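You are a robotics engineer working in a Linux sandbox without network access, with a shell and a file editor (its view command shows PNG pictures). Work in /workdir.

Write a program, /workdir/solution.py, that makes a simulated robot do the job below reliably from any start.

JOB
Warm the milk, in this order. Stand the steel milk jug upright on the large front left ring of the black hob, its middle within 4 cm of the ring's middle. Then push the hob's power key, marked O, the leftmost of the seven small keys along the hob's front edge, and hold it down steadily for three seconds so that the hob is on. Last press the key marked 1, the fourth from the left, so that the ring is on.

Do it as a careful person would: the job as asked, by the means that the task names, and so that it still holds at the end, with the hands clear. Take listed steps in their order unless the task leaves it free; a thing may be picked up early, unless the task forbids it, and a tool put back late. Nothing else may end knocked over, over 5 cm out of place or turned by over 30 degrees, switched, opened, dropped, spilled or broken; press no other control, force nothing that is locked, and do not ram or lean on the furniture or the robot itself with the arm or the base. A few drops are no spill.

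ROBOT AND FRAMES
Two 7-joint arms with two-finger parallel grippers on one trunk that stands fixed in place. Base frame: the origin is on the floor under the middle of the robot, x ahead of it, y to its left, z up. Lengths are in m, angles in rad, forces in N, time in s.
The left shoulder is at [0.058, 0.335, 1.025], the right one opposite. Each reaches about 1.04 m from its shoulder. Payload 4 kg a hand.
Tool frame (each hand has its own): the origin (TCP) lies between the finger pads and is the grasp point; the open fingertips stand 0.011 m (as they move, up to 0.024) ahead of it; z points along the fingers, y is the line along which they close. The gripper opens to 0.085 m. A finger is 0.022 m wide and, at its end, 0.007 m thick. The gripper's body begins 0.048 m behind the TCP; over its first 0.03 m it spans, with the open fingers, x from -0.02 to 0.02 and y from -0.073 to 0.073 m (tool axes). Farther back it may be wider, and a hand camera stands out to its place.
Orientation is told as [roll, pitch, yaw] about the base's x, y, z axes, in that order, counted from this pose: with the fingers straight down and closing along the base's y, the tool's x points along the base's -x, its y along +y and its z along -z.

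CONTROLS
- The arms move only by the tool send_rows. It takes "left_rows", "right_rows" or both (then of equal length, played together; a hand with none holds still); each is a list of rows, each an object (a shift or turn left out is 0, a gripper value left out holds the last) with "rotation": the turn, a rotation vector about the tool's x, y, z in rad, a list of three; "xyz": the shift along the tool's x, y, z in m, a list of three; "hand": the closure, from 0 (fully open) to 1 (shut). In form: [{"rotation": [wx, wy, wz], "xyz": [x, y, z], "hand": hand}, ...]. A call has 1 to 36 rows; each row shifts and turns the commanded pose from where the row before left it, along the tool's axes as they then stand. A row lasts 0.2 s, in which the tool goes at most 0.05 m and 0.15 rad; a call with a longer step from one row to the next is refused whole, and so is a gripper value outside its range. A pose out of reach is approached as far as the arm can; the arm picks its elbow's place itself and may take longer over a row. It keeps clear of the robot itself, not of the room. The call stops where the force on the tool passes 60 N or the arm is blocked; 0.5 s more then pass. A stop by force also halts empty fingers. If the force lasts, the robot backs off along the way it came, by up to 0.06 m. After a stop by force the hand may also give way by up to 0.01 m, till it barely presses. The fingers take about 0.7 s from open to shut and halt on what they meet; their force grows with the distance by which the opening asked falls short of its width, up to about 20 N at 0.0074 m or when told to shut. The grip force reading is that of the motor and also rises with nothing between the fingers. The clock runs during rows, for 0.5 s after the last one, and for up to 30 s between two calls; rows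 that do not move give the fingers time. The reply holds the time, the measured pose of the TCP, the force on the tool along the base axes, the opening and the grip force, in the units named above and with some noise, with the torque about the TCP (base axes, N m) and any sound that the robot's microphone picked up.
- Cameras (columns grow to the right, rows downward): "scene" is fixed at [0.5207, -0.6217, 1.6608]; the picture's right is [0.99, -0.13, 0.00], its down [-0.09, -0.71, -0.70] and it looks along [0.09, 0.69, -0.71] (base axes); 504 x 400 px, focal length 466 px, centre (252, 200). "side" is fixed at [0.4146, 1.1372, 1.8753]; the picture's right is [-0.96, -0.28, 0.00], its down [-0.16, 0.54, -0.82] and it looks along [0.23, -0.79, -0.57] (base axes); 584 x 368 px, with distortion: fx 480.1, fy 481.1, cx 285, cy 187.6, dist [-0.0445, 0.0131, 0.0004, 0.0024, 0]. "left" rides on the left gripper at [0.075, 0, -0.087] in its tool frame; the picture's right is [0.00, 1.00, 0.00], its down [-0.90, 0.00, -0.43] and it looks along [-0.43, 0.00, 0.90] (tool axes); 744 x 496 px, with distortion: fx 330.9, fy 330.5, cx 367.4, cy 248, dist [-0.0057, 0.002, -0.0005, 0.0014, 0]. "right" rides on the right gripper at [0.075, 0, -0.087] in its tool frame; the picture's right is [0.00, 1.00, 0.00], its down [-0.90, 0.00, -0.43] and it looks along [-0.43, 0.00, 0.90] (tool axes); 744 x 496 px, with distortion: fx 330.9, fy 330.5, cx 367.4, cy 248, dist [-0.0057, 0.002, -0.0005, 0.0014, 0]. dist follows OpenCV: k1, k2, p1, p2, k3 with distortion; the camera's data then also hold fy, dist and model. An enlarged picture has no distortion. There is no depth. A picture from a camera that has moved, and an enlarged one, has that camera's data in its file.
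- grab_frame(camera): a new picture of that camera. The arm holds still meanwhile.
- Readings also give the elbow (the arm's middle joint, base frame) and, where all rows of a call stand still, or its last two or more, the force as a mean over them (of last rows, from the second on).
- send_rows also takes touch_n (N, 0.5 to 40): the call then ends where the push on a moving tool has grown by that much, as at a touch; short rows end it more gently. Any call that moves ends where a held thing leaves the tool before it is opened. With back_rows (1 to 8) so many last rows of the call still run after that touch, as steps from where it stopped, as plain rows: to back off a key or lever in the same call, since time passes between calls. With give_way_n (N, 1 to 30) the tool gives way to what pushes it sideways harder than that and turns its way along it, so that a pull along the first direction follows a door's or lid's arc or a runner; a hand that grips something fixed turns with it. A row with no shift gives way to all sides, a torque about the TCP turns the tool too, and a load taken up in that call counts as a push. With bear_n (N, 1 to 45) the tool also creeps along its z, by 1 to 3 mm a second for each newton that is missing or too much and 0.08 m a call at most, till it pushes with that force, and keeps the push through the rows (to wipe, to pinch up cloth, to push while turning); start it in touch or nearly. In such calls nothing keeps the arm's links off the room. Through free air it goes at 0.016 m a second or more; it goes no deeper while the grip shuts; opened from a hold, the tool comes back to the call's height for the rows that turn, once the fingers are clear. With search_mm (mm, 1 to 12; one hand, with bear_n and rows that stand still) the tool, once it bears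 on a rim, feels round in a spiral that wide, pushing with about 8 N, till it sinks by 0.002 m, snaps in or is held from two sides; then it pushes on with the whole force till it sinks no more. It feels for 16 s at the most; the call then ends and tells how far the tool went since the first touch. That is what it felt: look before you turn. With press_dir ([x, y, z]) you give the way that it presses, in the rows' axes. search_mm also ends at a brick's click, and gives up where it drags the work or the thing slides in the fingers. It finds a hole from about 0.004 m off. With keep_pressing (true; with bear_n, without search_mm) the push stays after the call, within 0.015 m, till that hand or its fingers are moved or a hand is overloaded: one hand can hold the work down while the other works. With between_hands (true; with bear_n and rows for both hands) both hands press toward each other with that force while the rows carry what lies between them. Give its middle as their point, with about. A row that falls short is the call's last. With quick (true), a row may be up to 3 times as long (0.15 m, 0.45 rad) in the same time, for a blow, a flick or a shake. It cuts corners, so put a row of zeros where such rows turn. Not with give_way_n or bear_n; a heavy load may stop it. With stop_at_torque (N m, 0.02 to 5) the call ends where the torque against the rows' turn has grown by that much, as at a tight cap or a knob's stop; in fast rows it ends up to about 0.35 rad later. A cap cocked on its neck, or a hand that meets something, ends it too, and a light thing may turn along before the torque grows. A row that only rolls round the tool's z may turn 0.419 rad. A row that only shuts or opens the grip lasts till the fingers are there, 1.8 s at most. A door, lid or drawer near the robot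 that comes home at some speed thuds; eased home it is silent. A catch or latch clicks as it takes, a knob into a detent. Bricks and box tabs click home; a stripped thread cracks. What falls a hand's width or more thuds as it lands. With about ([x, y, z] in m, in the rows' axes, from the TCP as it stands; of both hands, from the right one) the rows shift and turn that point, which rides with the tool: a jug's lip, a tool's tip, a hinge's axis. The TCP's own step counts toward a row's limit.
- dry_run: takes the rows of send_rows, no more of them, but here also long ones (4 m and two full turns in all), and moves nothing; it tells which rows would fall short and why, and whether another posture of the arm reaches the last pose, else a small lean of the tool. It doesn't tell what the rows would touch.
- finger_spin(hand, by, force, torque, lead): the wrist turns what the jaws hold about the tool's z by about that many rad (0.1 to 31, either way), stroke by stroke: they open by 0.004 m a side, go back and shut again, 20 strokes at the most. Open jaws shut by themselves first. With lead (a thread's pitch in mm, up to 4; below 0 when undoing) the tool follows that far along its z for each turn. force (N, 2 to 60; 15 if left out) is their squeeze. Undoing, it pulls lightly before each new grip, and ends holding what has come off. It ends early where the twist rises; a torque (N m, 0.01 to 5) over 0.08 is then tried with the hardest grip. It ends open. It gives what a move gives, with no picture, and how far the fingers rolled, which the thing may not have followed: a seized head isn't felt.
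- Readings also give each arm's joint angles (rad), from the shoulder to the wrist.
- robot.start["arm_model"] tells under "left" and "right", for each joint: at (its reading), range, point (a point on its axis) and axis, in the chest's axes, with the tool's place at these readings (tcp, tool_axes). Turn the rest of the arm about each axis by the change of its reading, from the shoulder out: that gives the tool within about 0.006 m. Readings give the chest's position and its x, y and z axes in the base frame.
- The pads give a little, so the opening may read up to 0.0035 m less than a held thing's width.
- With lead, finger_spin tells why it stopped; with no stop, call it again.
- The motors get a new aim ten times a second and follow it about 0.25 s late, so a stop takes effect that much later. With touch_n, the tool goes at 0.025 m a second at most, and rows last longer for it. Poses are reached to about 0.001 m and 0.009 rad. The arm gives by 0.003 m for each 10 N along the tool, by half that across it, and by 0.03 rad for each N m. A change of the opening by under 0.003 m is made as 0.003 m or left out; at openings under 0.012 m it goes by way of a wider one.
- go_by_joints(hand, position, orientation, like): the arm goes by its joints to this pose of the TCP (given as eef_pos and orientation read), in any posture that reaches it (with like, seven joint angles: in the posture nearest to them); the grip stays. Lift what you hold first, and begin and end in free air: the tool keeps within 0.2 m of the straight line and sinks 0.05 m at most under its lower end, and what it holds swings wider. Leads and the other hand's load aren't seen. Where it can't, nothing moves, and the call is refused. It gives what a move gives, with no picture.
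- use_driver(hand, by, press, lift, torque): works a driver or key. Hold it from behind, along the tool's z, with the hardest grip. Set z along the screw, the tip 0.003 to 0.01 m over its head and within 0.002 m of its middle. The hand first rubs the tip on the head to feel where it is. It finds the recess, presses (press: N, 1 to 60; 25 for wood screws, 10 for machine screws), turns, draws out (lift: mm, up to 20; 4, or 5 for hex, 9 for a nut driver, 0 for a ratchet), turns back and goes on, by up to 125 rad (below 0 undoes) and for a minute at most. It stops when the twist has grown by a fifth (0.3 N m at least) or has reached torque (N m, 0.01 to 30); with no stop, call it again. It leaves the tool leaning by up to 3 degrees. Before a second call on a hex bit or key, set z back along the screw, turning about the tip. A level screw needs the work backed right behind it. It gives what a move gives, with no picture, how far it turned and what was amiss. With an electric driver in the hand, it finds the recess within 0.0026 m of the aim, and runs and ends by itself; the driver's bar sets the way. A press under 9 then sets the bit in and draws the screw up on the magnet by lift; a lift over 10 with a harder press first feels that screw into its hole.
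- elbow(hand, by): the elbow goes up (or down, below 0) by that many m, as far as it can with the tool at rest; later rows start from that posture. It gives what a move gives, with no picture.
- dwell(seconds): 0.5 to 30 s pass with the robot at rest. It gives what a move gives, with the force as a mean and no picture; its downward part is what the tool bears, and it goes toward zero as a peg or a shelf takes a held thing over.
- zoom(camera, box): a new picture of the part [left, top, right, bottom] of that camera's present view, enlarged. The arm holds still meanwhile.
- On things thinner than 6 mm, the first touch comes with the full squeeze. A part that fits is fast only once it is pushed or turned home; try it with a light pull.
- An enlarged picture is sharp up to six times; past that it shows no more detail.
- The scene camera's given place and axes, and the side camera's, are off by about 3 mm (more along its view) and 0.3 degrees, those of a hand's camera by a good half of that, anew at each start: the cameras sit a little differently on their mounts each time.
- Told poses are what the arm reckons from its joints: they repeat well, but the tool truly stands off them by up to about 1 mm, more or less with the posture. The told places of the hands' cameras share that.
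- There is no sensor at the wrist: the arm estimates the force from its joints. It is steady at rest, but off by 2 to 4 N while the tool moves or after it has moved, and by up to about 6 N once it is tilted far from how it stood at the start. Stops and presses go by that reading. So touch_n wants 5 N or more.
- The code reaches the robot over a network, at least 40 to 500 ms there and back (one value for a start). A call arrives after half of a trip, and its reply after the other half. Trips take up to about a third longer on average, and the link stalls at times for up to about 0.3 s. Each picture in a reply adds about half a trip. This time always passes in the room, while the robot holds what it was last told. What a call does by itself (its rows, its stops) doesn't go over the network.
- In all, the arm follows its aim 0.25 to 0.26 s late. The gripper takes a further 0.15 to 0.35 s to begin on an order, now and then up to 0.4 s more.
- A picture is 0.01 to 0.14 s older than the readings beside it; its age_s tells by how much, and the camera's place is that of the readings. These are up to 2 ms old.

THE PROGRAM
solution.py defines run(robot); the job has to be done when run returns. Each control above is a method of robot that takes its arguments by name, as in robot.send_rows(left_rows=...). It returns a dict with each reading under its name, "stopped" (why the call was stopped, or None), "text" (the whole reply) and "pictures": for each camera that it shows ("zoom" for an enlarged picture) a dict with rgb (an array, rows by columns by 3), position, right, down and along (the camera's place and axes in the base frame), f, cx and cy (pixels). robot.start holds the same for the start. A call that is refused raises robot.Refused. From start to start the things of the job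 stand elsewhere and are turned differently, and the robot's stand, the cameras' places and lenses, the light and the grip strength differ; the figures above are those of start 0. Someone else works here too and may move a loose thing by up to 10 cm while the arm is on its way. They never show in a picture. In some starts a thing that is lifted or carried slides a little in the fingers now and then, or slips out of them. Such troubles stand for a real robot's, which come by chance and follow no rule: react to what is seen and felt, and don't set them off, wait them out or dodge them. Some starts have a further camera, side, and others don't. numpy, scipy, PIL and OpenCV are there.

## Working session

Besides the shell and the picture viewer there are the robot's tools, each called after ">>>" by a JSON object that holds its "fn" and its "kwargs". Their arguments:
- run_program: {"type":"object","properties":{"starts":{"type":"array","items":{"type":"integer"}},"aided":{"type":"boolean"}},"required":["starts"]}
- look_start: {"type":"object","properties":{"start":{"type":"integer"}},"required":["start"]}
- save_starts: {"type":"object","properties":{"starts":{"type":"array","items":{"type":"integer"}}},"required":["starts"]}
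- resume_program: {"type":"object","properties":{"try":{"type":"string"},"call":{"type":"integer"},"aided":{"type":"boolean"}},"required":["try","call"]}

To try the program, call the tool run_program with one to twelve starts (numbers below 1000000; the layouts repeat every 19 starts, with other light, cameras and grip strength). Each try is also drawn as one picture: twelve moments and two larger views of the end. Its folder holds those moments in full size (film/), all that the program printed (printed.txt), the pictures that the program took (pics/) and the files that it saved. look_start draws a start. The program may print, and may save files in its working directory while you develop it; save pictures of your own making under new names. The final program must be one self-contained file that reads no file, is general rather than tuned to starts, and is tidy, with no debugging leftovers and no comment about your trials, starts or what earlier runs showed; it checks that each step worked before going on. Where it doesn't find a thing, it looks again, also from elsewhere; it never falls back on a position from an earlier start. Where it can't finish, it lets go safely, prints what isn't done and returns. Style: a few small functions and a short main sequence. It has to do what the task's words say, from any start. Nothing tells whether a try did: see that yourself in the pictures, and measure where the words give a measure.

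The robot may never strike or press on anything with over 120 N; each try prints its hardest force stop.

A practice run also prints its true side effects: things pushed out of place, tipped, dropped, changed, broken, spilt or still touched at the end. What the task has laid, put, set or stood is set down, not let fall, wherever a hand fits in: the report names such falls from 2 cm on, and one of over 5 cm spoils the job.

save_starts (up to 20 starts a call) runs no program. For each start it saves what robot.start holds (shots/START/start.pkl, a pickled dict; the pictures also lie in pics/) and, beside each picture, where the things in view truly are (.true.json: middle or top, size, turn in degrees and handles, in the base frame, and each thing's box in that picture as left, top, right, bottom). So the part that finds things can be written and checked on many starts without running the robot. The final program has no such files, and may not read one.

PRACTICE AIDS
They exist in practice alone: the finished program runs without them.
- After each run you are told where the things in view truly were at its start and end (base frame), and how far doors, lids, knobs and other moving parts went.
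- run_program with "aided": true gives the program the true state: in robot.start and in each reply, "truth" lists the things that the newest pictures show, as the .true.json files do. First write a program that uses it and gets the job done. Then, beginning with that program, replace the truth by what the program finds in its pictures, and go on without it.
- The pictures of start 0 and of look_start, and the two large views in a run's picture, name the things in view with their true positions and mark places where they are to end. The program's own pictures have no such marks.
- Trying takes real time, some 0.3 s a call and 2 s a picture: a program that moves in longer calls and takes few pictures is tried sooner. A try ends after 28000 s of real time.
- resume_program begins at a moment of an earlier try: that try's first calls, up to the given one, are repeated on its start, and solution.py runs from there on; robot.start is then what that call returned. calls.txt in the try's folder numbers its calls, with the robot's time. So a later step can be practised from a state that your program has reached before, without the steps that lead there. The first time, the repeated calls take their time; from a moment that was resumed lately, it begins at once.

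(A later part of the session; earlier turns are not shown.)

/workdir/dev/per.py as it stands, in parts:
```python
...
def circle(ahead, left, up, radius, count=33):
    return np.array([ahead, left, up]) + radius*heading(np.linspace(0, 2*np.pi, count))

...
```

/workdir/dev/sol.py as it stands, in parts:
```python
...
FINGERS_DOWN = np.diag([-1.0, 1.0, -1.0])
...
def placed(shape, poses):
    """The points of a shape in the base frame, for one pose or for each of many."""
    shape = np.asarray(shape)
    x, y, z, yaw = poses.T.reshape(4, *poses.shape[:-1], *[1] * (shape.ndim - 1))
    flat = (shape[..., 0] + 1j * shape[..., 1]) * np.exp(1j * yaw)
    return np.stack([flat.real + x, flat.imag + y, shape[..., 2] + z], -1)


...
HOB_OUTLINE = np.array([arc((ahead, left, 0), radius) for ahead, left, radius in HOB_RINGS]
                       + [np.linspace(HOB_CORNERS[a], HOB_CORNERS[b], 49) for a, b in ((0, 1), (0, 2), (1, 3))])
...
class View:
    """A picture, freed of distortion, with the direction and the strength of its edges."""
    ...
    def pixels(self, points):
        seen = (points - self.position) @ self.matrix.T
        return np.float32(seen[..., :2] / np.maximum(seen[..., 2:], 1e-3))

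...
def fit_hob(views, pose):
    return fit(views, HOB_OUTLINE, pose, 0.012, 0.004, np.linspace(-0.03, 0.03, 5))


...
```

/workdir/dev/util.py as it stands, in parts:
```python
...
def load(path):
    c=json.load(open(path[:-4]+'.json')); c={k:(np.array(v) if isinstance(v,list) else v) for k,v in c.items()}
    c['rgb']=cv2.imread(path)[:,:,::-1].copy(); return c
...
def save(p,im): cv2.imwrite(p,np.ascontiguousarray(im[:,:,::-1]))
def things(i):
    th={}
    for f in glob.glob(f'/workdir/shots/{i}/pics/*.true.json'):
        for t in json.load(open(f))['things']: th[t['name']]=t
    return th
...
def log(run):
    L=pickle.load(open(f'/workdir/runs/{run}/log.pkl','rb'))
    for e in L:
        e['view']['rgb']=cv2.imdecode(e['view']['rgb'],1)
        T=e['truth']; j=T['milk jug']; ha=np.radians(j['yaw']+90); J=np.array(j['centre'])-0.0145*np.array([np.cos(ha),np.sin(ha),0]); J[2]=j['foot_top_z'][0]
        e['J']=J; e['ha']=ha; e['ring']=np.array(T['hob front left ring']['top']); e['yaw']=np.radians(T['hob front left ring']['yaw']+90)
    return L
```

>>> {"fn": "run_program", "kwargs": {"starts": [47,49,39,40,41,42]}}

```text
start 47: the program ran to its end; ended at 114 s after 58 calls; force stops 0; side effects: none; picture: runs/010_start47/film.png
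truly, at the start (base frame, m): milk jug middle [0.885, -0.366, 0.924], turned -23.0 degrees; hob front left ring top [0.616, -0.642, 0.886], turned -135.0 degrees; hob power key middle [0.49, -0.541, 0.886], slid to -0.0 (shut 0.0, open 0.002); hob one zone key middle [0.391, -0.64, 0.886], slid to -0.0 (shut 0.0, open 0.002); hob minus key middle [0.462, -0.569, 0.886], slid to -0.0 (shut 0.0, open 0.002); hob plus key middle [0.433, -0.598, 0.886], slid to -0.0 (shut 0.0, open 0.002); hob two zone key middle [0.363, -0.668, 0.886], slid to -0.0 (shut 0.0, open 0.002); hob three zone key middle [0.334, -0.697, 0.886], slid to -0.0 (shut 0.0, open 0.002); hob four zone key middle [0.306, -0.725, 0.886], slid to -0.0 (shut 0.0, open 0.002); oven mode dial middle [0.442, -0.437, 0.776], turned to -0.0 degrees (shut 0.0, open 270.0)
truly, at the end (base frame, m): milk jug middle [0.627, -0.636, 0.93], turned -57.0 degrees; hob front left ring top [0.616, -0.642, 0.886], turned -135.0 degrees; hob power key middle [0.49, -0.541, 0.886], slid to -0.0 (shut 0.0, open 0.002); hob one zone key middle [0.391, -0.64, 0.886], slid to -0.0 (shut 0.0, open 0.002); dishwasher tablet middle [0.668, -0.393, 0.891], turned 138.0 degrees; dishwasher tablet middle [0.7, -0.361, 0.891], turned 134.0 degrees; tablet dish middle [0.7, -0.361, 0.887], turned 135.0 degrees; hob minus key middle [0.462, -0.569, 0.886], slid to -0.0 (shut 0.0, open 0.002); dishwasher tablet middle [0.733, -0.328, 0.891], turned 130.0 degrees; hob plus key middle [0.433, -0.598, 0.886], slid to -0.0 (shut 0.0, open 0.002); oven mode dial middle [0.442, -0.437, 0.776], turned to -0.0 degrees (shut 0.0, open 270.0); hob two zone key middle [0.363, -0.668, 0.886], slid to -0.0 (shut 0.0, open 0.002)
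truly, parts that move: hob power key slides from 0 (shut) to 2 (open) mm: -0 at the start, -0 to 1.4 on the way, -0 at the end; hob one zone key slides from 0 (shut) to 2 (open) mm: -0 at the start, -0 to 1.4 on the way, -0 at the end; hob minus key slides from 0 (shut) to 2 (open) mm: -0 at the start, -0 to -0 on the way, -0 at the end; hob plus key slides from 0 (shut) to 2 (open) mm: -0 at the start, -0 to -0 on the way, -0 at the end; hob two zone key slides from 0 (shut) to 2 (open) mm: -0 at the start, -0 to -0 on the way, -0 at the end; hob three zone key slides from 0 (shut) to 2 (open) mm: -0 at the start, -0 to -0 on the way, -0 at the end; hob four zone key slides from 0 (shut) to 2 (open) mm: -0 at the start, -0 to -0 on the way, -0 at the end; oven mode dial turns from 0 (shut) to 270 (open) degrees: -0 at the start, -0 to -0 on the way, -0 at the end

start 49: the program ran to its end; ended at 104 s after 59 calls; force stops 0; side effects: none; picture: runs/010_start49/film.png
truly, at the start (base frame, m): milk jug middle [0.848, -0.3, 0.924], turned 140.0 degrees; hob front left ring top [0.616, -0.642, 0.886], turned -135.0 degrees; hob power key middle [0.49, -0.541, 0.886], slid to -0.0 (shut 0.0, open 0.002); hob one zone key middle [0.391, -0.64, 0.886], slid to -0.0 (shut 0.0, open 0.002); hob minus key middle [0.462, -0.569, 0.886], slid to -0.0 (shut 0.0, open 0.002); hob plus key middle [0.433, -0.598, 0.886], slid to -0.0 (shut 0.0, open 0.002); hob two zone key middle [0.363, -0.668, 0.886], slid to -0.0 (shut 0.0, open 0.002); hob three zone key middle [0.334, -0.697, 0.886], slid to -0.0 (shut 0.0, open 0.002); oven mode dial middle [0.442, -0.437, 0.776], turned to -0.0 degrees (shut 0.0, open 270.0); hob four zone key middle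 [0.306, -0.725, 0.886], slid to -0.0 (shut 0.0, open 0.002); dishwasher tablet middle [0.668, -0.393, 0.891], turned 138.0 degrees
truly, at the end (base frame, m): milk jug middle [0.602, -0.638, 0.93], turned 80.0 degrees; hob front left ring top [0.616, -0.642, 0.886], turned -135.0 degrees; hob power key middle [0.49, -0.541, 0.886], slid to -0.0 (shut 0.0, open 0.002); hob one zone key middle [0.391, -0.64, 0.886], slid to -0.0 (shut 0.0, open 0.002); dishwasher tablet middle [0.668, -0.393, 0.891], turned 138.0 degrees; dishwasher tablet middle [0.7, -0.361, 0.891], turned 134.0 degrees; tablet dish middle [0.7, -0.361, 0.887], turned 135.0 degrees; hob minus key middle [0.462, -0.569, 0.886], slid to -0.0 (shut 0.0, open 0.002); dishwasher tablet middle [0.733, -0.328, 0.891], turned 130.0 degrees; hob plus key middle [0.433, -0.598, 0.886], slid to -0.0 (shut 0.0, open 0.002); oven mode dial middle [0.442, -0.437, 0.776], turned to -0.0 degrees (shut 0.0, open 270.0); hob two zone key middle [0.363, -0.668, 0.886], slid to -0.0 (shut 0.0, open 0.002)
truly, parts that move: hob power key slides from 0 (shut) to 2 (open) mm: -0 at the start, -0 to 1.4 on the way, -0 at the end; hob one zone key slides from 0 (shut) to 2 (open) mm: -0 at the start, -0 to 1.4 on the way, -0 at the end; hob minus key slides from 0 (shut) to 2 (open) mm: -0 at the start, -0 to -0 on the way, -0 at the end; hob plus key slides from 0 (shut) to 2 (open) mm: -0 at the start, -0 to -0 on the way, -0 at the end; hob two zone key slides from 0 (shut) to 2 (open) mm: -0 at the start, -0 to -0 on the way, -0 at the end; hob three zone key slides from 0 (shut) to 2 (open) mm: -0 at the start, -0 to -0 on the way, -0 at the end; oven mode dial turns from 0 (shut) to 270 (open) degrees: -0 at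 the start, -0 to -0 on the way, -0 at the end; hob four zone key slides from 0 (shut) to 2 (open) mm: -0 at the start, -0 to -0 on the way, -0 at the end

start 39: the program ran to its end; ended at 118 s after 56 calls; force stops 0; side effects: none; picture: runs/010_start39/film.png
truly, at the start (base frame, m): milk jug middle [0.825, 0.139, 0.924], turned -166.0 degrees; hob front left ring top [0.84, -0.119, 0.886], turned -90.0 degrees; hob power key middle [0.679, -0.136, 0.886], slid to -0.0 (shut 0.0, open 0.002); hob one zone key middle [0.679, -0.276, 0.886], slid to -0.0 (shut 0.0, open 0.002); hob plus key middle [0.679, -0.216, 0.886], slid to -0.0 (shut 0.0, open 0.002); hob minus key middle [0.679, -0.176, 0.886], slid to -0.0 (shut 0.0, open 0.002); hob two zone key middle [0.679, -0.316, 0.886], slid to -0.0 (shut 0.0, open 0.002); hob three zone key middle [0.679, -0.356, 0.886], slid to -0.0 (shut 0.0, open 0.002); espresso machine steam wand middle [0.895, 0.55, 1.186], slid to 0.075 (shut 0.0, open 0.075); hob four zone key middle [0.679, -0.396, 0.886], slid to -0.0 (shut 0.0, open 0.002)
truly, at the end (base frame, m): milk jug middle [0.851, -0.124, 0.93], turned -136.0 degrees; hob front left ring top [0.84, -0.119, 0.886], turned -90.0 degrees; hob power key middle [0.679, -0.136, 0.886], slid to -0.0 (shut 0.0, open 0.002); hob one zone key middle [0.679, -0.276, 0.886], slid to -0.0 (shut 0.0, open 0.002); hob four zone key middle [0.679, -0.396, 0.886], slid to -0.0 (shut 0.0, open 0.002); hob three zone key middle [0.679, -0.356, 0.886], slid to -0.0 (shut 0.0, open 0.002); hob two zone key middle [0.679, -0.316, 0.886], slid to -0.0 (shut 0.0, open 0.002); hob plus key middle [0.679, -0.216, 0.886], slid to -0.0 (shut 0.0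, open 0.002); hob minus key middle [0.679, -0.176, 0.886], slid to -0.0 (shut 0.0, open 0.002); dishwasher tablet middle [0.7, 0.186, 0.891], turned 175.0 degrees; oven temperature dial middle [0.571, -0.436, 0.776], turned to -0.0 degrees (shut 0.0, open 260.0); espresso machine steam wand middle [0.895, 0.55, 1.186], slid to 0.075 (shut 0.0, open 0.075); dishwasher tablet middle [0.7, 0.14, 0.891], turned 179.0 degrees; dishwasher program dial middle [0.598, 0.347, 0.761], turned to 0.0 degrees (shut 0.0, open 240.0); tablet dish middle [0.7, 0.14, 0.887], turned 180.0 degrees; dishwasher tablet middle [0.7, 0.094, 0.891], turned -177.0 degrees
truly, parts that move: hob power key slides from 0 (shut) to 2 (open) mm: -0 at the start, -0 to 1.4 on the way, -0 at the end; hob one zone key slides from 0 (shut) to 2 (open) mm: -0 at the start, -0 to 1.3 on the way, -0 at the end; hob plus key slides from 0 (shut) to 2 (open) mm: -0 at the start, -0 to -0 on the way, -0 at the end; hob minus key slides from 0 (shut) to 2 (open) mm: -0 at the start, -0 to -0 on the way, -0 at the end; hob two zone key slides from 0 (shut) to 2 (open) mm: -0 at the start, -0 to -0 on the way, -0 at the end; hob three zone key slides from 0 (shut) to 2 (open) mm: -0 at the start, -0 to -0 on the way, -0 at the end; espresso machine steam wand slides from 0 (shut) to 75 (open) mm: 75 at the start, 75 to 75 on the way, 75 at the end; hob four zone key slides from 0 (shut) to 2 (open) mm: -0 at the start, -0 to -0 on the way, -0 at the end

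start 40: the program ran to its end; ended at 121 s after 60 calls; force stops 0; side effects: none; picture: runs/010_start40/film.png
truly, at the start (base frame, m): milk jug middle [0.779, 0.334, 0.924], turned 89.0 degrees; hob front left ring top [0.84, -0.119, 0.886], turned -90.0 degrees; hob power key middle [0.679, -0.136, 0.886], slid to -0.0 (shut 0.0, open 0.002); hob one zone key middle [0.679, -0.276, 0.886], slid to -0.0 (shut 0.0, open 0.002); hob plus key middle [0.679, -0.216, 0.886], slid to -0.0 (shut 0.0, open 0.002); hob two zone key middle [0.679, -0.316, 0.886], slid to -0.0 (shut 0.0, open 0.002); hob minus key middle [0.679, -0.176, 0.886], slid to -0.0 (shut 0.0, open 0.002); hob three zone key middle [0.679, -0.356, 0.886], slid to -0.0 (shut 0.0, open 0.002); hob four zone key middle [0.679, -0.396, 0.886], slid to -0.0 (shut 0.0, open 0.002)
truly, at the end (base frame, m): milk jug middle [0.828, -0.112, 0.93], turned 58.0 degrees; hob front left ring top [0.84, -0.119, 0.886], turned -90.0 degrees; hob power key middle [0.679, -0.136, 0.886], slid to -0.0 (shut 0.0, open 0.002); hob one zone key middle [0.679, -0.276, 0.886], slid to -0.0 (shut 0.0, open 0.002); hob four zone key middle [0.679, -0.396, 0.886], slid to -0.0 (shut 0.0, open 0.002); hob three zone key middle [0.679, -0.356, 0.886], slid to -0.0 (shut 0.0, open 0.002); hob two zone key middle [0.679, -0.316, 0.886], slid to -0.0 (shut 0.0, open 0.002); hob plus key middle [0.679, -0.216, 0.886], slid to -0.0 (shut 0.0, open 0.002); hob minus key middle [0.679, -0.176, 0.886], slid to -0.0 (shut 0.0, open 0.002); dishwasher tablet middle [0.7, 0.186, 0.891], turned 175.0 degrees; oven temperature dial middle [0.571, -0.436, 0.776], turned to -0.0 degrees (shut 0.0, open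 260.0); dishwasher tablet middle [0.7, 0.14, 0.891], turned 179.0 degrees; tablet dish middle [0.7, 0.14, 0.887], turned 180.0 degrees; dishwasher tablet middle [0.7, 0.094, 0.891], turned -177.0 degrees
truly, parts that move: hob power key slides from 0 (shut) to 2 (open) mm: -0 at the start, -0 to 1.3 on the way, -0 at the end; hob one zone key slides from 0 (shut) to 2 (open) mm: -0 at the start, -0 to 1.4 on the way, -0 at the end; hob plus key slides from 0 (shut) to 2 (open) mm: -0 at the start, -0 to -0 on the way, -0 at the end; hob two zone key slides from 0 (shut) to 2 (open) mm: -0 at the start, -0 to -0 on the way, -0 at the end; hob minus key slides from 0 (shut) to 2 (open) mm: -0 at the start, -0 to -0 on the way, -0 at the end; hob three zone key slides from 0 (shut) to 2 (open) mm: -0 at the start, -0 to -0 on the way, -0 at the end; hob four zone key slides from 0 (shut) to 2 (open) mm: -0 at the start, -0 to -0 on the way, -0 at the end; dishwasher program dial turns from 0 (shut) to 240 (open) degrees: 0 at the start, 0 to 0 on the way, 0 at the end

start 41: the program ran to its end; ended at 122 s after 58 calls; force stops 0; side effects: none; picture: runs/010_start41/film.png
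truly, at the start (base frame, m): milk jug middle [0.814, 0.358, 0.924], turned 20.0 degrees; hob front left ring top [0.84, -0.019, 0.886], turned -90.0 degrees; hob power key middle [0.679, -0.036, 0.886], slid to -0.0 (shut 0.0, open 0.002); hob one zone key middle [0.679, -0.176, 0.886], slid to -0.0 (shut 0.0, open 0.002)
truly, at the end (base frame, m): milk jug middle [0.849, -0.012, 0.93], turned -57.0 degrees; hob front left ring top [0.84, -0.019, 0.886], turned -90.0 degrees; hob power key middle [0.679, -0.036, 0.886], slid to -0.0 (shut 0.0, open 0.002); hob one zone key middle [0.679, -0.176, 0.886], slid to -0.0 (shut 0.0, open 0.002); hob four zone key middle [0.679, -0.296, 0.886], slid to -0.0 (shut 0.0, open 0.002); dishwasher tablet middle [0.7, 0.286, 0.891], turned 175.0 degrees; hob three zone key middle [0.679, -0.256, 0.886], slid to -0.0 (shut 0.0, open 0.002); dishwasher tablet middle [0.7, 0.24, 0.891], turned 179.0 degrees; hob two zone key middle [0.679, -0.216, 0.886], slid to -0.0 (shut 0.0, open 0.002); tablet dish middle [0.7, 0.24, 0.887], turned 180.0 degrees; dishwasher tablet middle [0.7, 0.194, 0.891], turned -177.0 degrees; oven temperature dial middle [0.572, -0.336, 0.776], turned to -0.0 degrees (shut 0.0, open 260.0); dishwasher program dial middle [0.598, 0.447, 0.761], turned to 0.0 degrees (shut 0.0, open 240.0); hob plus key middle [0.679, -0.116, 0.886], slid to -0.0 (shut 0.0, open 0.002); hob minus key middle [0.679, -0.076, 0.886], slid to -0.0 (shut 0.0, open 0.002)
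truly, parts that move: hob power key slides from 0 (shut) to 2 (open) mm: -0 at the start, -0 to 1.5 on the way, -0 at the end; hob one zone key slides from 0 (shut) to 2 (open) mm: -0 at the start, -0 to 1.4 on the way, -0 at the end; dishwasher program dial turns from 0 (shut) to 240 (open) degrees: 0 at the start, 0 to 0 on the way, 0 at the end; dishwasher power button slides from 0 (shut) to 2 (open) mm: -0 at the start, -0 to -0 on the way, -0 at the end; hob four zone key slides from 0 (shut) to 2 (open) mm: -0 at the start, -0 to -0 on the way, -0 at the end; hob three zone key slides from 0 (shut) to 2 (open) mm: -0 at the start, -0 to -0 on the way, -0 at the end; hob two zone key slides from 0 (shut) to 2 (open) mm: -0 at the start, -0 to -0 on the way, -0 at the end; oven temperature dial turns from 0 (shut) to 260 (open) degrees: -0 at the start, -0 to -0 on the way, -0 at the end

start 42: the program ran to its end; ended at 136 s after 60 calls; force stops 0; side effects: none; picture: runs/010_start42/film.png
truly, at the start (base frame, m): milk jug middle [0.842, 0.375, 0.924], turned 115.0 degrees; hob front left ring top [0.89, -0.068, 0.886], turned -90.0 degrees; hob power key middle [0.729, -0.086, 0.886], slid to -0.0 (shut 0.0, open 0.002); hob one zone key middle [0.729, -0.226, 0.886], slid to -0.0 (shut 0.0, open 0.002); hob two zone key middle [0.729, -0.266, 0.886], slid to -0.0 (shut 0.0, open 0.002); hob three zone key middle [0.729, -0.306, 0.886], slid to -0.0 (shut 0.0, open 0.002); hob plus key middle [0.729, -0.166, 0.886], slid to -0.0 (shut 0.0, open 0.002); hob four zone key middle [0.729, -0.346, 0.886], slid to -0.0 (shut 0.0, open 0.002)
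truly, at the end (base frame, m): milk jug middle [0.877, -0.067, 0.93], turned 85.0 degrees; hob front left ring top [0.89, -0.068, 0.886], turned -90.0 degrees; hob power key middle [0.729, -0.086, 0.886], slid to -0.0 (shut 0.0, open 0.002); hob one zone key middle [0.729, -0.226, 0.886], slid to -0.0 (shut 0.0, open 0.002); hob four zone key middle [0.729, -0.346, 0.886], slid to -0.0 (shut 0.0, open 0.002); hob three zone key middle [0.729, -0.306, 0.886], slid to -0.0 (shut 0.0, open 0.002); hob two zone key middle [0.729, -0.266, 0.886], slid to -0.0 (shut 0.0, open 0.002); dishwasher tablet middle [0.75, 0.236, 0.891], turned 175.0 degrees; oven temperature dial middle [0.622, -0.386, 0.776], turned to -0.0 degrees (shut 0.0, open 260.0); dishwasher tablet middle [0.75, 0.19, 0.891], turned 179.0 degrees; tablet dish middle [0.75, 0.19, 0.887], turned -180.0 degrees; hob plus key middle [0.729, -0.166, 0.886], slid to -0.0 (shut 0.0, open 0.002); dishwasher program dial middle [0.648, 0.397, 0.761], turned to 0.0 degrees (shut 0.0, open 240.0); dishwasher tablet middle [0.75, 0.144, 0.891], turned -177.0 degrees; hob minus key middle [0.729, -0.126, 0.886], slid to -0.0 (shut 0.0, open 0.002)
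truly, parts that move: hob power key slides from 0 (shut) to 2 (open) mm: -0 at the start, -0 to 1.4 on the way, -0 at the end; hob one zone key slides from 0 (shut) to 2 (open) mm: -0 at the start, -0 to 1.3 on the way, -0 at the end; hob two zone key slides from 0 (shut) to 2 (open) mm: -0 at the start, -0 to -0 on the way, -0 at the end; hob three zone key slides from 0 (shut) to 2 (open) mm: -0 at the start, -0 to -0 on the way, -0 at the end; hob plus key slides from 0 (shut) to 2 (open) mm: -0 at the start, -0 to -0 on the way, -0 at the end; hob four zone key slides from 0 (shut) to 2 (open) mm: -0 at the start, -0 to -0 on the way, -0 at the end; dishwasher program dial turns from 0 (shut) to 240 (open) degrees: 0 at the start, 0 to 0 on the way, 0 at the end; dishwasher power button slides from 0 (shut) to 2 (open) mm: -0 at the start, -0 to -0 on the way, -0 at the end
```

```bash
cd /workdir; python dev/brief.py '010_*'
```

```text
== 010_start39 
  fing 0.89; fing 0.9; hob 1.76; hob 0.9; 
  jug 4 [0.8212, 0.154, 0.8786] 1.71; 
  jug 2 [0.8172, 0.1579, 0.8786] 1.55; rim 1.77(1,-3,0); handle 288 1.52; grasp right [-40.0, 60.0] 0.06 room 0.0084; corner [-0.0188, 0.269] [0.0, 0.0]; rim 0.94(2,0,-2); rim 0.95(-2,-0,2); rim 0.97(-0,-0,0); take_jug True 0.0756; carry [0.0, 0.0] 0.0741 touch; 
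  UNWIND right 83.0 [1.388, 0.311, 1.421, 1.808, 2.328, -0.613, -2.438] [0.056, 0.143, -0.267, 1.775, 0.124, 0.442, -0.117]
 
  jug 2 [0.838, -0.11, 0.8846] 1.48; rim 1.75(1,-1,0); handle 314 0.93; press True; press True; redness 97.0741; ring_is_on True; 
  jug 2 [0.838, -0.11, 0.8846] 1.5; rim 1.7(0,-2,0); handle 318 0.92;
  max|j| [1.4, 1.3, 1.4, 1.9, 2.3, 0.9, 2.4]
== 010_start40 
  fing 0.9; fing 0.91; hob 2.38; hob 0.92; 
  jug 4 [0.797, 0.33, 0.8798] 2.18; 
  jug 2 [0.793, 0.334, 0.8798] 1.5; rim 1.67(1,-3,0); handle 178 0.77; grasp left [0.0, 45.0] 0.068 room 0.0099; corner [-0.047, 0.4493] [-0.03, 0.3851]; rim 0.91(0,0,1); rim 0.86(0,0,3); rim 0.94(-1,1,1); take_jug True 0.074; carry [0.0, 0.0] 0.074 touch; 
  jug 2 [0.841, -0.122, 0.8858] 1.44; rim 1.65(1,1,0); handle 150 1.24; press True; press True; redness 104.9181; ring_is_on True; 
  jug 2 [0.841, -0.122, 0.8858] 1.35; rim 1.67(2,2,0); handle 148 1.26;
  max|j| [0.6, 1.1, 0.6, 1.9, 0.6, 0.7, 0.8]
== 010_start41 
  fing 0.91; fing 0.93; hob 2.69; hob 0.87; 
  jug 4 [0.8208, 0.3444, 0.8776] 1.81; 
  jug 2 [0.8168, 0.3404, 0.8776] 1.46; rim 1.69(-0,2,0); handle 106 1.61; grasp left [44.0, 55.0] 0.06 room 0.0087; corner [-0.0245, 0.3617] [0.0, 0.0]; rim 0.87(1,1,0); rim 0.94(1,2,-2); rim 0.96(-1,-1,2); take_jug True 0.0751; carry [0.0, 0.0] 0.0727 touch; 
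  jug 2 [0.8368, -0.0196, 0.8836] 1.5; rim 1.62(-0,-1,0); handle 32 0.94; press True; press True; redness 108.6537; ring_is_on True; 
  jug 2 [0.8368, -0.0236, 0.8836] 1.6; rim 1.73(2,3,0); handle 258 0.54;
  max|j| [0.8, 1.0, 0.8, 1.9, 0.8, 0.8, 1.5]
== 010_start42 
  fing 0.86; fing 0.91; hob 2.5; hob 0.89; 
  jug 4 [0.8545, 0.3796, 0.878] 1.95; 
  jug 2 [0.8545, 0.3796, 0.878] 1.61; rim 1.77(1,0,0); handle 204 1.0; grasp left [0.0, 50.0] 0.072 room 0.0101; corner [-0.0352, 0.4482] [-0.01, 0.1601]; rim 0.91(1,1,-2); rim 0.93(-1,-0,2); rim 0.93(-2,1,5); take_jug True 0.0712; carry [0.0, 0.0] 0.0712 touch; 
  jug 2 [0.8908, -0.0684, 0.884] 1.46; rim 1.7(2,-2,0); handle 176 1.04; press True; press True; redness 93.8766; ring_is_on True; 
  jug 2 [0.8948, -0.0684, 0.884] 1.53; rim 1.71(-1,-0,0); handle 174 1.08;
  max|j| [0.7, 1.1, 0.6, 1.9, 0.7, 0.8, 0.8]
== 010_start47 
  fing 0.9; fing 0.86; hob 1.94; hob 0.91; 
  jug 4 [0.8811, -0.3775, 0.8798] 2.28; 
  jug 2 [0.8783, -0.3804, 0.8798] 1.62; rim 1.76(-0,2,0); handle 66 1.44; grasp right [8.0, 55.0] 0.06 room 0.0087; corner [0.0024, 0.3729] [0.0, 0.0]; rim 0.95(-0,1,1); rim 0.96(0,0,-1); rim 0.95(-1,-0,1); take_jug True 0.0747; carry [0.0, 0.0] 0.0747 touch; 
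  jug 2 [0.6087, -0.6426, 0.8858] 1.41; rim 1.74(2,-1,0); handle 32 1.1; press True; press True; redness 106.1196; ring_is_on True; 
  UNWIND right 109.4 [-2.941, 0.332, -2.583, 2.129, 0.447, 0.548, -0.372] [-0.62, -0.291, -0.066, 2.15, -0.143, 0.499, 0.168]
 
  jug 2 [0.6144, -0.6426, 0.8858] 1.52; rim 1.73(-1,-1,0); handle 32 1.14;
  max|j| [3.1, 0.9, 2.6, 2.4, 1.3, 0.7, 1.4]
== 010_start49 
  fing 0.89; fing 0.85; hob 1.65; hob 0.92; 
  jug 4 [0.8572, -0.2949, 0.8766] 1.66; 
  jug 2 [0.8544, -0.2864, 0.8766] 1.49; rim 1.77(2,-1,0); handle 232 1.17; grasp right [28.0, 40.0] 0.064 room 0.0103; corner [-0.0782, 0.4208] [-0.02, 0.3607]; rim 0.9(-2,-2,6); rim 0.92(1,0,-1); rim 0.94(1,1,-1); take_jug True 0.0713; carry [0.0, 0.0] 0.0713 touch; 
  jug 2 [0.6168, -0.6372, 0.8826] 1.43; rim 1.71(-0,-2,0); handle 170 1.13; press True; press True; redness 111.1669; ring_is_on True; 
  jug 2 [0.6168, -0.6372, 0.8826] 1.46; rim 1.71(0,-1,0); handle 172 1.21;
  max|j| [0.9, 0.9, 0.5, 2.4, 0.6, 0.8, 1.0]
```

View /workdir/runs/010_start49/film.png

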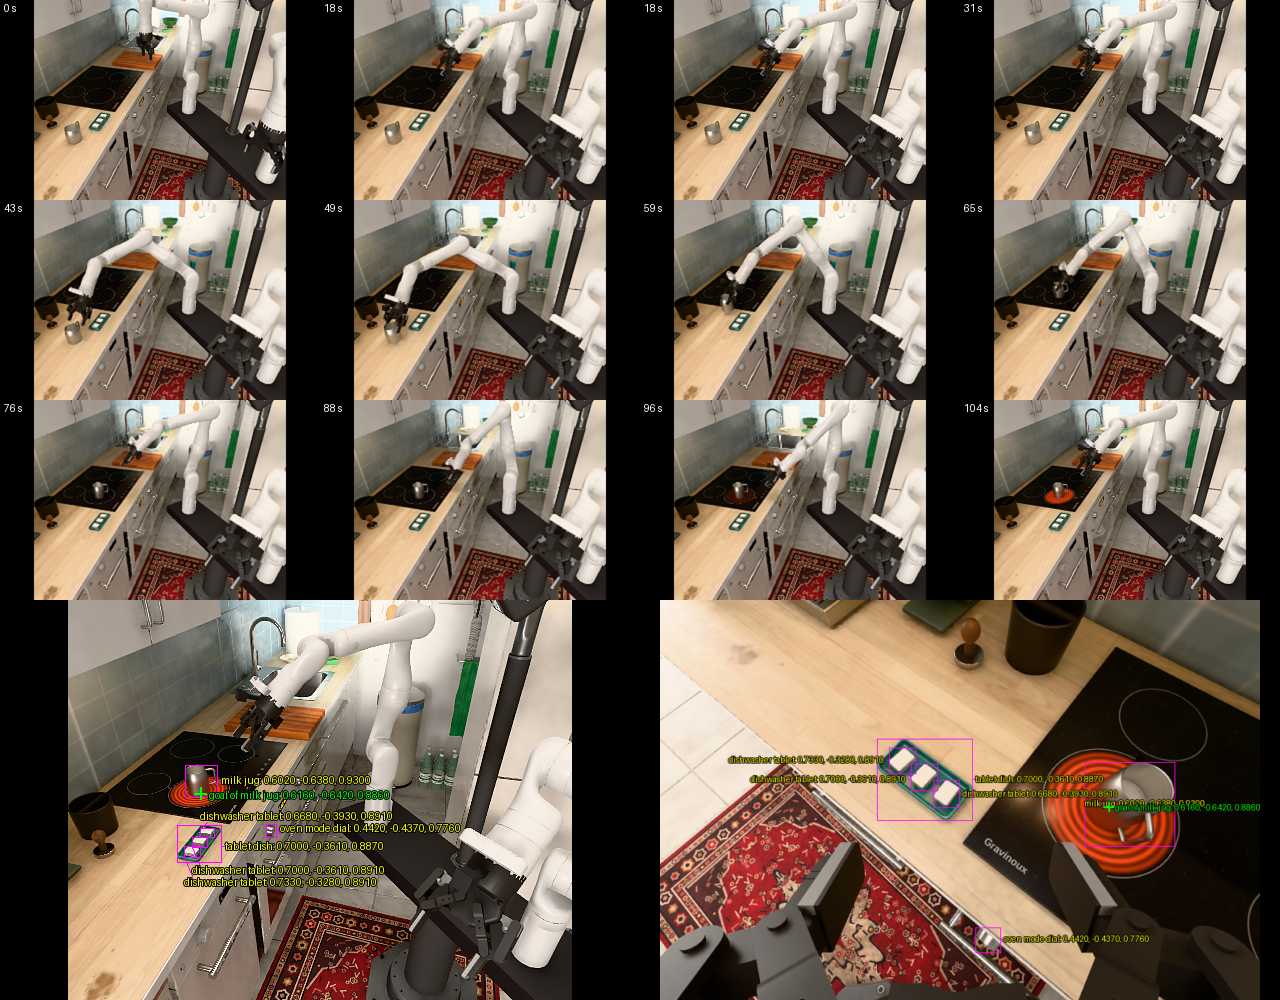

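```bash
cd /workdir; tail -32 runs/010_start47/log.txt | cut -c1-170; grep -h "^fit 7" runs/010_*/log.txt | awk 'NR%2==0' | cut -c1-60; sed -n 5,30p runs/010_start39/log.txt | cut -c1-170
```

```text
      right t 62.5 5 [0.6123, -0.641, 0.9596] F [-0.8, 0.5, -4.6] w 0.0747 [-0.602, 0.501, -0.112, 2.032, -0.105, -0.349, 0.138] 
      right t 64.8 11 [0.6128, -0.6416, 0.948] F [-2.7, 1.5, -2.0] w 0.0747 [-0.604, 0.529, -0.115, 2.039, -0.098, -0.384, 0.134] stopped in row 9 (right hand): the force
carry_jug [0.0, 0.0] 0.0747 stopped in row 9 (right hand): the force on the tool changed by as much as was asked; the commanded pose now lies on the row's line, as far al
      right t 66.1 1 [0.6121, -0.6415, 0.9482] F [-2.4, 0.9, -1.9] w 0.0853 [-0.606, 0.527, -0.115, 2.042, -0.096, -0.386, 0.134] 
      right t 68.9 11 [0.5339, -0.5976, 1.0113] F [-0.6, -0.8, -2.7] w 0.0853 [-0.644, 0.234, -0.143, 2.238, -0.082, -0.288, 0.103] 
      right t 73.3 9 [0.4102, -0.5203, 1.119] F [-2.4, -1.3, -1.2] w 0.0853 [-1.531, -0.398, -0.613, 2.145, -0.824, 0.707, 0.86] 
      right t 75.0 4 [0.4497, -0.5509, 1.1318] F [-1.7, 0.1, -1.7] w 0.0853 [-1.663, -0.272, -0.834, 2.007, -0.682, 0.639, 0.684] 
spot_jug 2 [0.6087, -0.6426, 0.8858] 1.41 [0.2s]
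fit 1 [0.6109, -0.6438, 0.8858, 0.0] 1.74 shift [0.0022, -0.0012, 0.0, 0.0] [0.0s]
spot_handle 32 1.1 [0.0s]
      right t 77.4 1 [0.4495, -0.5507, 1.1318] F [-1.3, 0.1, -1.7] w 0.0 [-1.66, -0.274, -0.833, 2.009, -0.684, 0.637, 0.688] 
      right t 79.9 9 [0.4856, -0.5413, 0.9417] F [-0.7, -1.1, 0.0] w 0.0 [-2.656, -0.51, -1.936, 2.033, -0.789, 0.525, 0.387] 
      right t 81.3 4 [0.4868, -0.5406, 0.9183] F [-0.4, -1.4, 0.3] w 0.0 [-2.728, -0.524, -2.033, 2.07, -0.874, 0.454, 0.473] 
      right t 82.7 4 [0.4868, -0.5413, 0.9109] F [-4.3, 3.6, 15.1] w 0.0 [-2.759, -0.525, -2.075, 2.084, -0.915, 0.422, 0.511]  heard: click
      right t 87.6 3 [0.4864, -0.5402, 0.9462] F [-0.5, 0.2, -1.5] w 0.0 [-2.642, -0.508, -1.913, 2.025, -0.784, 0.548, 0.393] 
press True [0.0s]
      right t 89.7 7 [0.3881, -0.6413, 0.9416] F [-0.7, 0.1, -0.8] w 0.0 [-3.039, -0.41, -1.944, 2.124, -0.993, 0.571, 0.979] 
      right t 91.2 4 [0.3884, -0.6413, 0.9189] F [-0.4, 0.7, 0.2] w 0.0 [-3.042, -0.499, -1.915, 2.166, -1.194, 0.592, 1.161] 
      right t 92.6 4 [0.3883, -0.6411, 0.9107] F [0.9, 3.3, 15.8] w 0.0 [-3.068, -0.513, -1.939, 2.185, -1.267, 0.583, 1.234]  heard: click
      right t 93.9 3 [0.3882, -0.6401, 0.9452] F [0.2, 0.6, -1.4] w 0.0 [-2.957, -0.478, -1.801, 2.119, -1.066, 0.66, 1.037] 
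press True [0.0s]
      right t 96.1 8 [0.4415, -0.5173, 1.0043] F [-2.7, -1.2, 0.3] w 0.0 [-2.339, 0.042, -1.833, 2.367, -1.285, 0.016, 1.356] 
redness 106.1196
ring_is_on True [0.1s]
      right t 98.2 1 [0.4418, -0.5171, 1.0044] F [-2.3, -0.5, 0.8] w 0.0853 [-2.339, 0.042, -1.831, 2.367, -1.283, 0.017, 1.356] 
      right t 101.8 6 [0.4112, -0.5192, 1.1207] F [-1.1, -0.4, -2.0] w 0.0853 [-2.941, 0.332, -2.583, 2.129, 0.447, 0.548, -0.372] 
UNWIND right 109.4 [-2.941, 0.332, -2.583, 2.129, 0.447, 0.548, -0.372] [-0.62, -0.291, -0.066, 2.15, -0.143, 0.499, 0.168]
      right t 110.9 3 [0.4488, -0.5524, 1.119] F [-2.0, -0.2, -1.2] w 0.0853 [-0.648, -0.161, -0.091, 2.059, -0.108, 0.463, 0.122] 
spot_jug 2 [0.6144, -0.6426, 0.8858] 1.52 [0.2s]
fit 1 [0.6137, -0.6436, 0.8858, 0.0] 1.73 shift [-0.0007, -0.001, 0.0, 0.0] [0.0s]
spot_handle 32 1.14 [0.0s]
      right t 113.9 9 [0.5244, -0.3903, 1.1647] F [-3.1, -1.0, -1.0] w 0.0853 [-0.452, -0.143, -0.264, 1.895, -0.126, 0.599, 0.127] 
fit 7 [0.838, -0.114, 0.8846, 0.003] 0.9 shift [-0.0024, 0.0
fit 7 [0.841, -0.118, 0.8858, 0.0] 0.92 shift [-0.0004, 0.00
fit 7 [0.8408, -0.0196, 0.8836, 0.0] 0.87 shift [-0.0016, -0
fit 7 [0.8908, -0.0684, 0.884, 0.0007] 0.89 shift [0.0014, -
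fit 7 [0.6144, -0.6426, 0.8858, -0.7779] 0.91 shift [-0.0046
fit 7 [0.614, -0.64, 0.8826, -0.7854] 0.92 shift [0.0004, 0.
fit 7 [0.8404, -0.114, 0.8826, 0.0015] 1.76 shift [0.0004, 0.006, 0.0046, 0.0015] [1.4s]
      right t 27.7 8 [0.6131, -0.2575, 1.1171] F [0.7, -1.1, 0.6] w 0.0851 [-0.037, 0.108, -0.19, 1.817, 0.091, 0.429, -0.084] 
fit 7 [0.838, -0.114, 0.8846, 0.003] 0.9 shift [-0.0024, 0.0, 0.002, 0.0015] [0.4s]
      right t 30.9 8 [0.5305, -0.3829, 1.1653] F [0.4, -2.1, 0.6] w 0.0851 [-0.176, -0.127, -0.051, 1.881, -0.03, 0.604, 0.021] 
spot_jug 4 [0.8212, 0.154, 0.8786] 1.71 [1.9s]
      right t 38.8 17 [0.6237, -0.0171, 1.1163] F [-0.4, -2.1, 0.3] w 0.0851 [0.201, 0.337, -0.431, 1.546, 0.361, 0.525, -0.293] 
      right t 41.2 5 [0.6612, 0.0524, 1.1132] F [0.2, -0.5, 0.3] w 0.0851 [0.312, 0.497, -0.419, 1.323, 0.403, 0.592, -0.281] 
spot_jug 2 [0.8172, 0.1579, 0.8786] 1.55 [0.2s]
fit 1 [0.8184, 0.1549, 0.8786, 0.0] 1.77 shift [0.0012, -0.003, 0.0, 0.0] [0.0s]
spot_handle 288 1.52 [0.0s]
plan_grasp right [-40.0, 60.0] 0.06 room 0.0084 [0.2s]
plan_corner [-0.0188, 0.269] [0.0, 0.0] [0.0s]
      right t 45.5 13 [0.7302, 0.1665, 0.9902] F [-1.0, -2.2, 1.1] w 0.0851 [1.047, 1.061, 0.379, 0.819, 0.764, 0.857, -1.475] 
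fit 1 [0.8209, 0.1554, 0.8768, 5.0265] 0.94 shift [0.0025, 0.0005, -0.0018, 0.0] [0.0s]
      right t 48.3 7 [0.7801, 0.1607, 0.9606] F [0.5, -1.8, 0.7] w 0.0851 [0.949, 1.182, 0.349, 0.632, 0.73, 0.864, -1.396] 
fit 1 [0.8187, 0.1551, 0.8783, 5.0265] 0.95 shift [-0.0022, -0.0003, 0.0015, 0.0] [0.0s]
      right t 51.3 8 [0.8157, 0.1546, 0.9396] F [-0.6, -2.2, 1.4] w 0.0851 [0.874, 1.293, 0.321, 0.433, 0.698, 0.908, -1.307] 
fit 1 [0.8185, 0.1548, 0.8783, 5.0265] 0.97 shift [-0.0002, -0.0003, 0.0, 0.0] [0.0s]
      right t 53.8 1 [0.816, 0.1549, 0.9403] F [-1.2, -2.5, 1.7] w 0.0756 [0.871, 1.297, 0.316, 0.417, 0.691, 0.918, -1.293] 
take_jug True 0.0756 [0.3s]
      right t 55.3 3 [0.8153, 0.1562, 0.9586] F [0.8, -2.8, -1.6] w 0.0756 [0.873, 1.264, 0.314, 0.438, 0.691, 0.908, -1.285] 
      right t 57.5 7 [0.8203, 0.0935, 0.9572] F [0.7, -2.1, -2.1] w 0.0756 [0.866, 1.07, 0.389, 0.913, 0.778, 0.552, -1.396] 
      right t 59.2 5 [0.8239, 0.0527, 0.9588] F [1.3, -1.6, -2.4] w 0.0756 [0.848, 0.99, 0.456, 1.119, 0.84, 0.328, -1.433] 
      right t 61.5 7 [0.8275, -0.0073, 0.9573] F [0.1, -2.1, -2.3] w 0.0752 [0.845, 0.941, 0.632, 1.335, 0.885, -0.002, -1.464] 
      right t 63.8 7 [0.8322, -0.0688, 0.959] F [0.3, -2.0, -3.5] w 0.0741 [0.778, 0.909, 0.73, 1.456, 0.937, -0.262, -1.442] 
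      right t 65.5 5 [0.8356, -0.1145, 0.9576] F [0.5, -2.2, -0.9] w 0.0741 [0.702, 0.904, 0.777, 1.511, 0.955, -0.449, -1.382] 
```

```bash
cd /workdir/dev; cat > t15.py <<'EOF'
import sys,glob,re,ast
from sol import *
from util import load,save,things
def hobview(run):
    lines=[l for l in open(f'/workdir/runs/{run}/log.txt') if l.startswith('fit')]
    fs=sorted(glob.glob(f'/workdir/runs/{run}/pics/0*_right.png'))
    fs=[f for f in fs if not f.endswith('000_right.png')]
    c=load(fs[1]); sh=np.array(ast.literal_eval(re.findall(r'\[[^\]]*\]',lines[1])[1]))[:3]
    # shift in base frame with fingers down -> tool frame
    shift=-sh@FINGERS_DOWN
    right,along=c['right'],c['along']; y=right; z=0.903*along-0.43*c['down']; x=np.cross(y,z)
    return c,np.column_stack([x,y,z])@shift
if __name__=='__main__':
  for run in sys.argv[1:]:
    n=int(run.split('start')[1])%19; T=things(n)['hob front left ring']; true=np.r_[T['top'],np.radians(T['yaw']+90)]
    c,corr=hobview(run); out=[]
    for k in (corr,0):
        v=View(c,k); p,m=fit_hob([v],true.copy()); out+=[((p-true)*1000).round(1),round(m,2)]
    print(run,(corr*1000).round(1),*out)
    v=View(c,corr); p,m=fit_hob([v],true.copy())
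    im=np.uint8(np.clip(v.rgb*1.6,0,255)); im=cv2.resize(im,None,fx=2,fy=2,interpolation=cv2.INTER_CUBIC)
    for q in v.pixels(placed(HOB_OUTLINE,p)).reshape(-1,2): cv2.circle(im,tuple(int(round(a*2+0.5)) for a in q),1,(0,255,0),-1)
    save(f'/tmp/{run}.png',im)
EOF
python t15.py 010_start39 010_start40 010_start41 010_start42 010_start47 010_start49 008_start38 008_start47
```

```text
010_start39 [-1.3 -0.1 -3.4] [-2.   5.  -1.4  3.8] 0.9 [-0.6  5.   2.   3.8] 0.9
010_start40 [ 0.4 -1.4 -1.5] [ 1.4  1.  -0.4  1.5] 0.92 [1.  2.4 1.  1.5] 0.92
010_start41 [-2.2 -0.4 -2.8] [ 0.8 -0.6 -2.4  0. ] 0.87 [3.  0.  0.4 0. ] 0.87
010_start42 [-0.4 -1.4  0.8] [ 0.6  0.8 -2.   1.5] 0.89 [ 1.   2.  -2.8  1.5] 0.89
010_start47 [ 1.1  0.6 -6. ] [-1.6 -0.4  0.   7.5] 0.91 [-3.  -1.   6.   7.5] 0.91
010_start49 [ 1.5  0.5 -1.4] [-2.   2.  -3.4  0. ] 0.92 [-3.6  1.4 -2.   0. ] 0.92
008_start38 [ 0.4 -0.4 -2.5] [ 2.   1.  -1.  -3.8] 0.91 [ 1.4  1.4  1.6 -3.8] 0.91
008_start47 [ 1.1  0.4 -6. ] [-1.  -1.2  0.4 10.5] 0.92 [-2.4 -2.   6.4  9. ] 0.92
```

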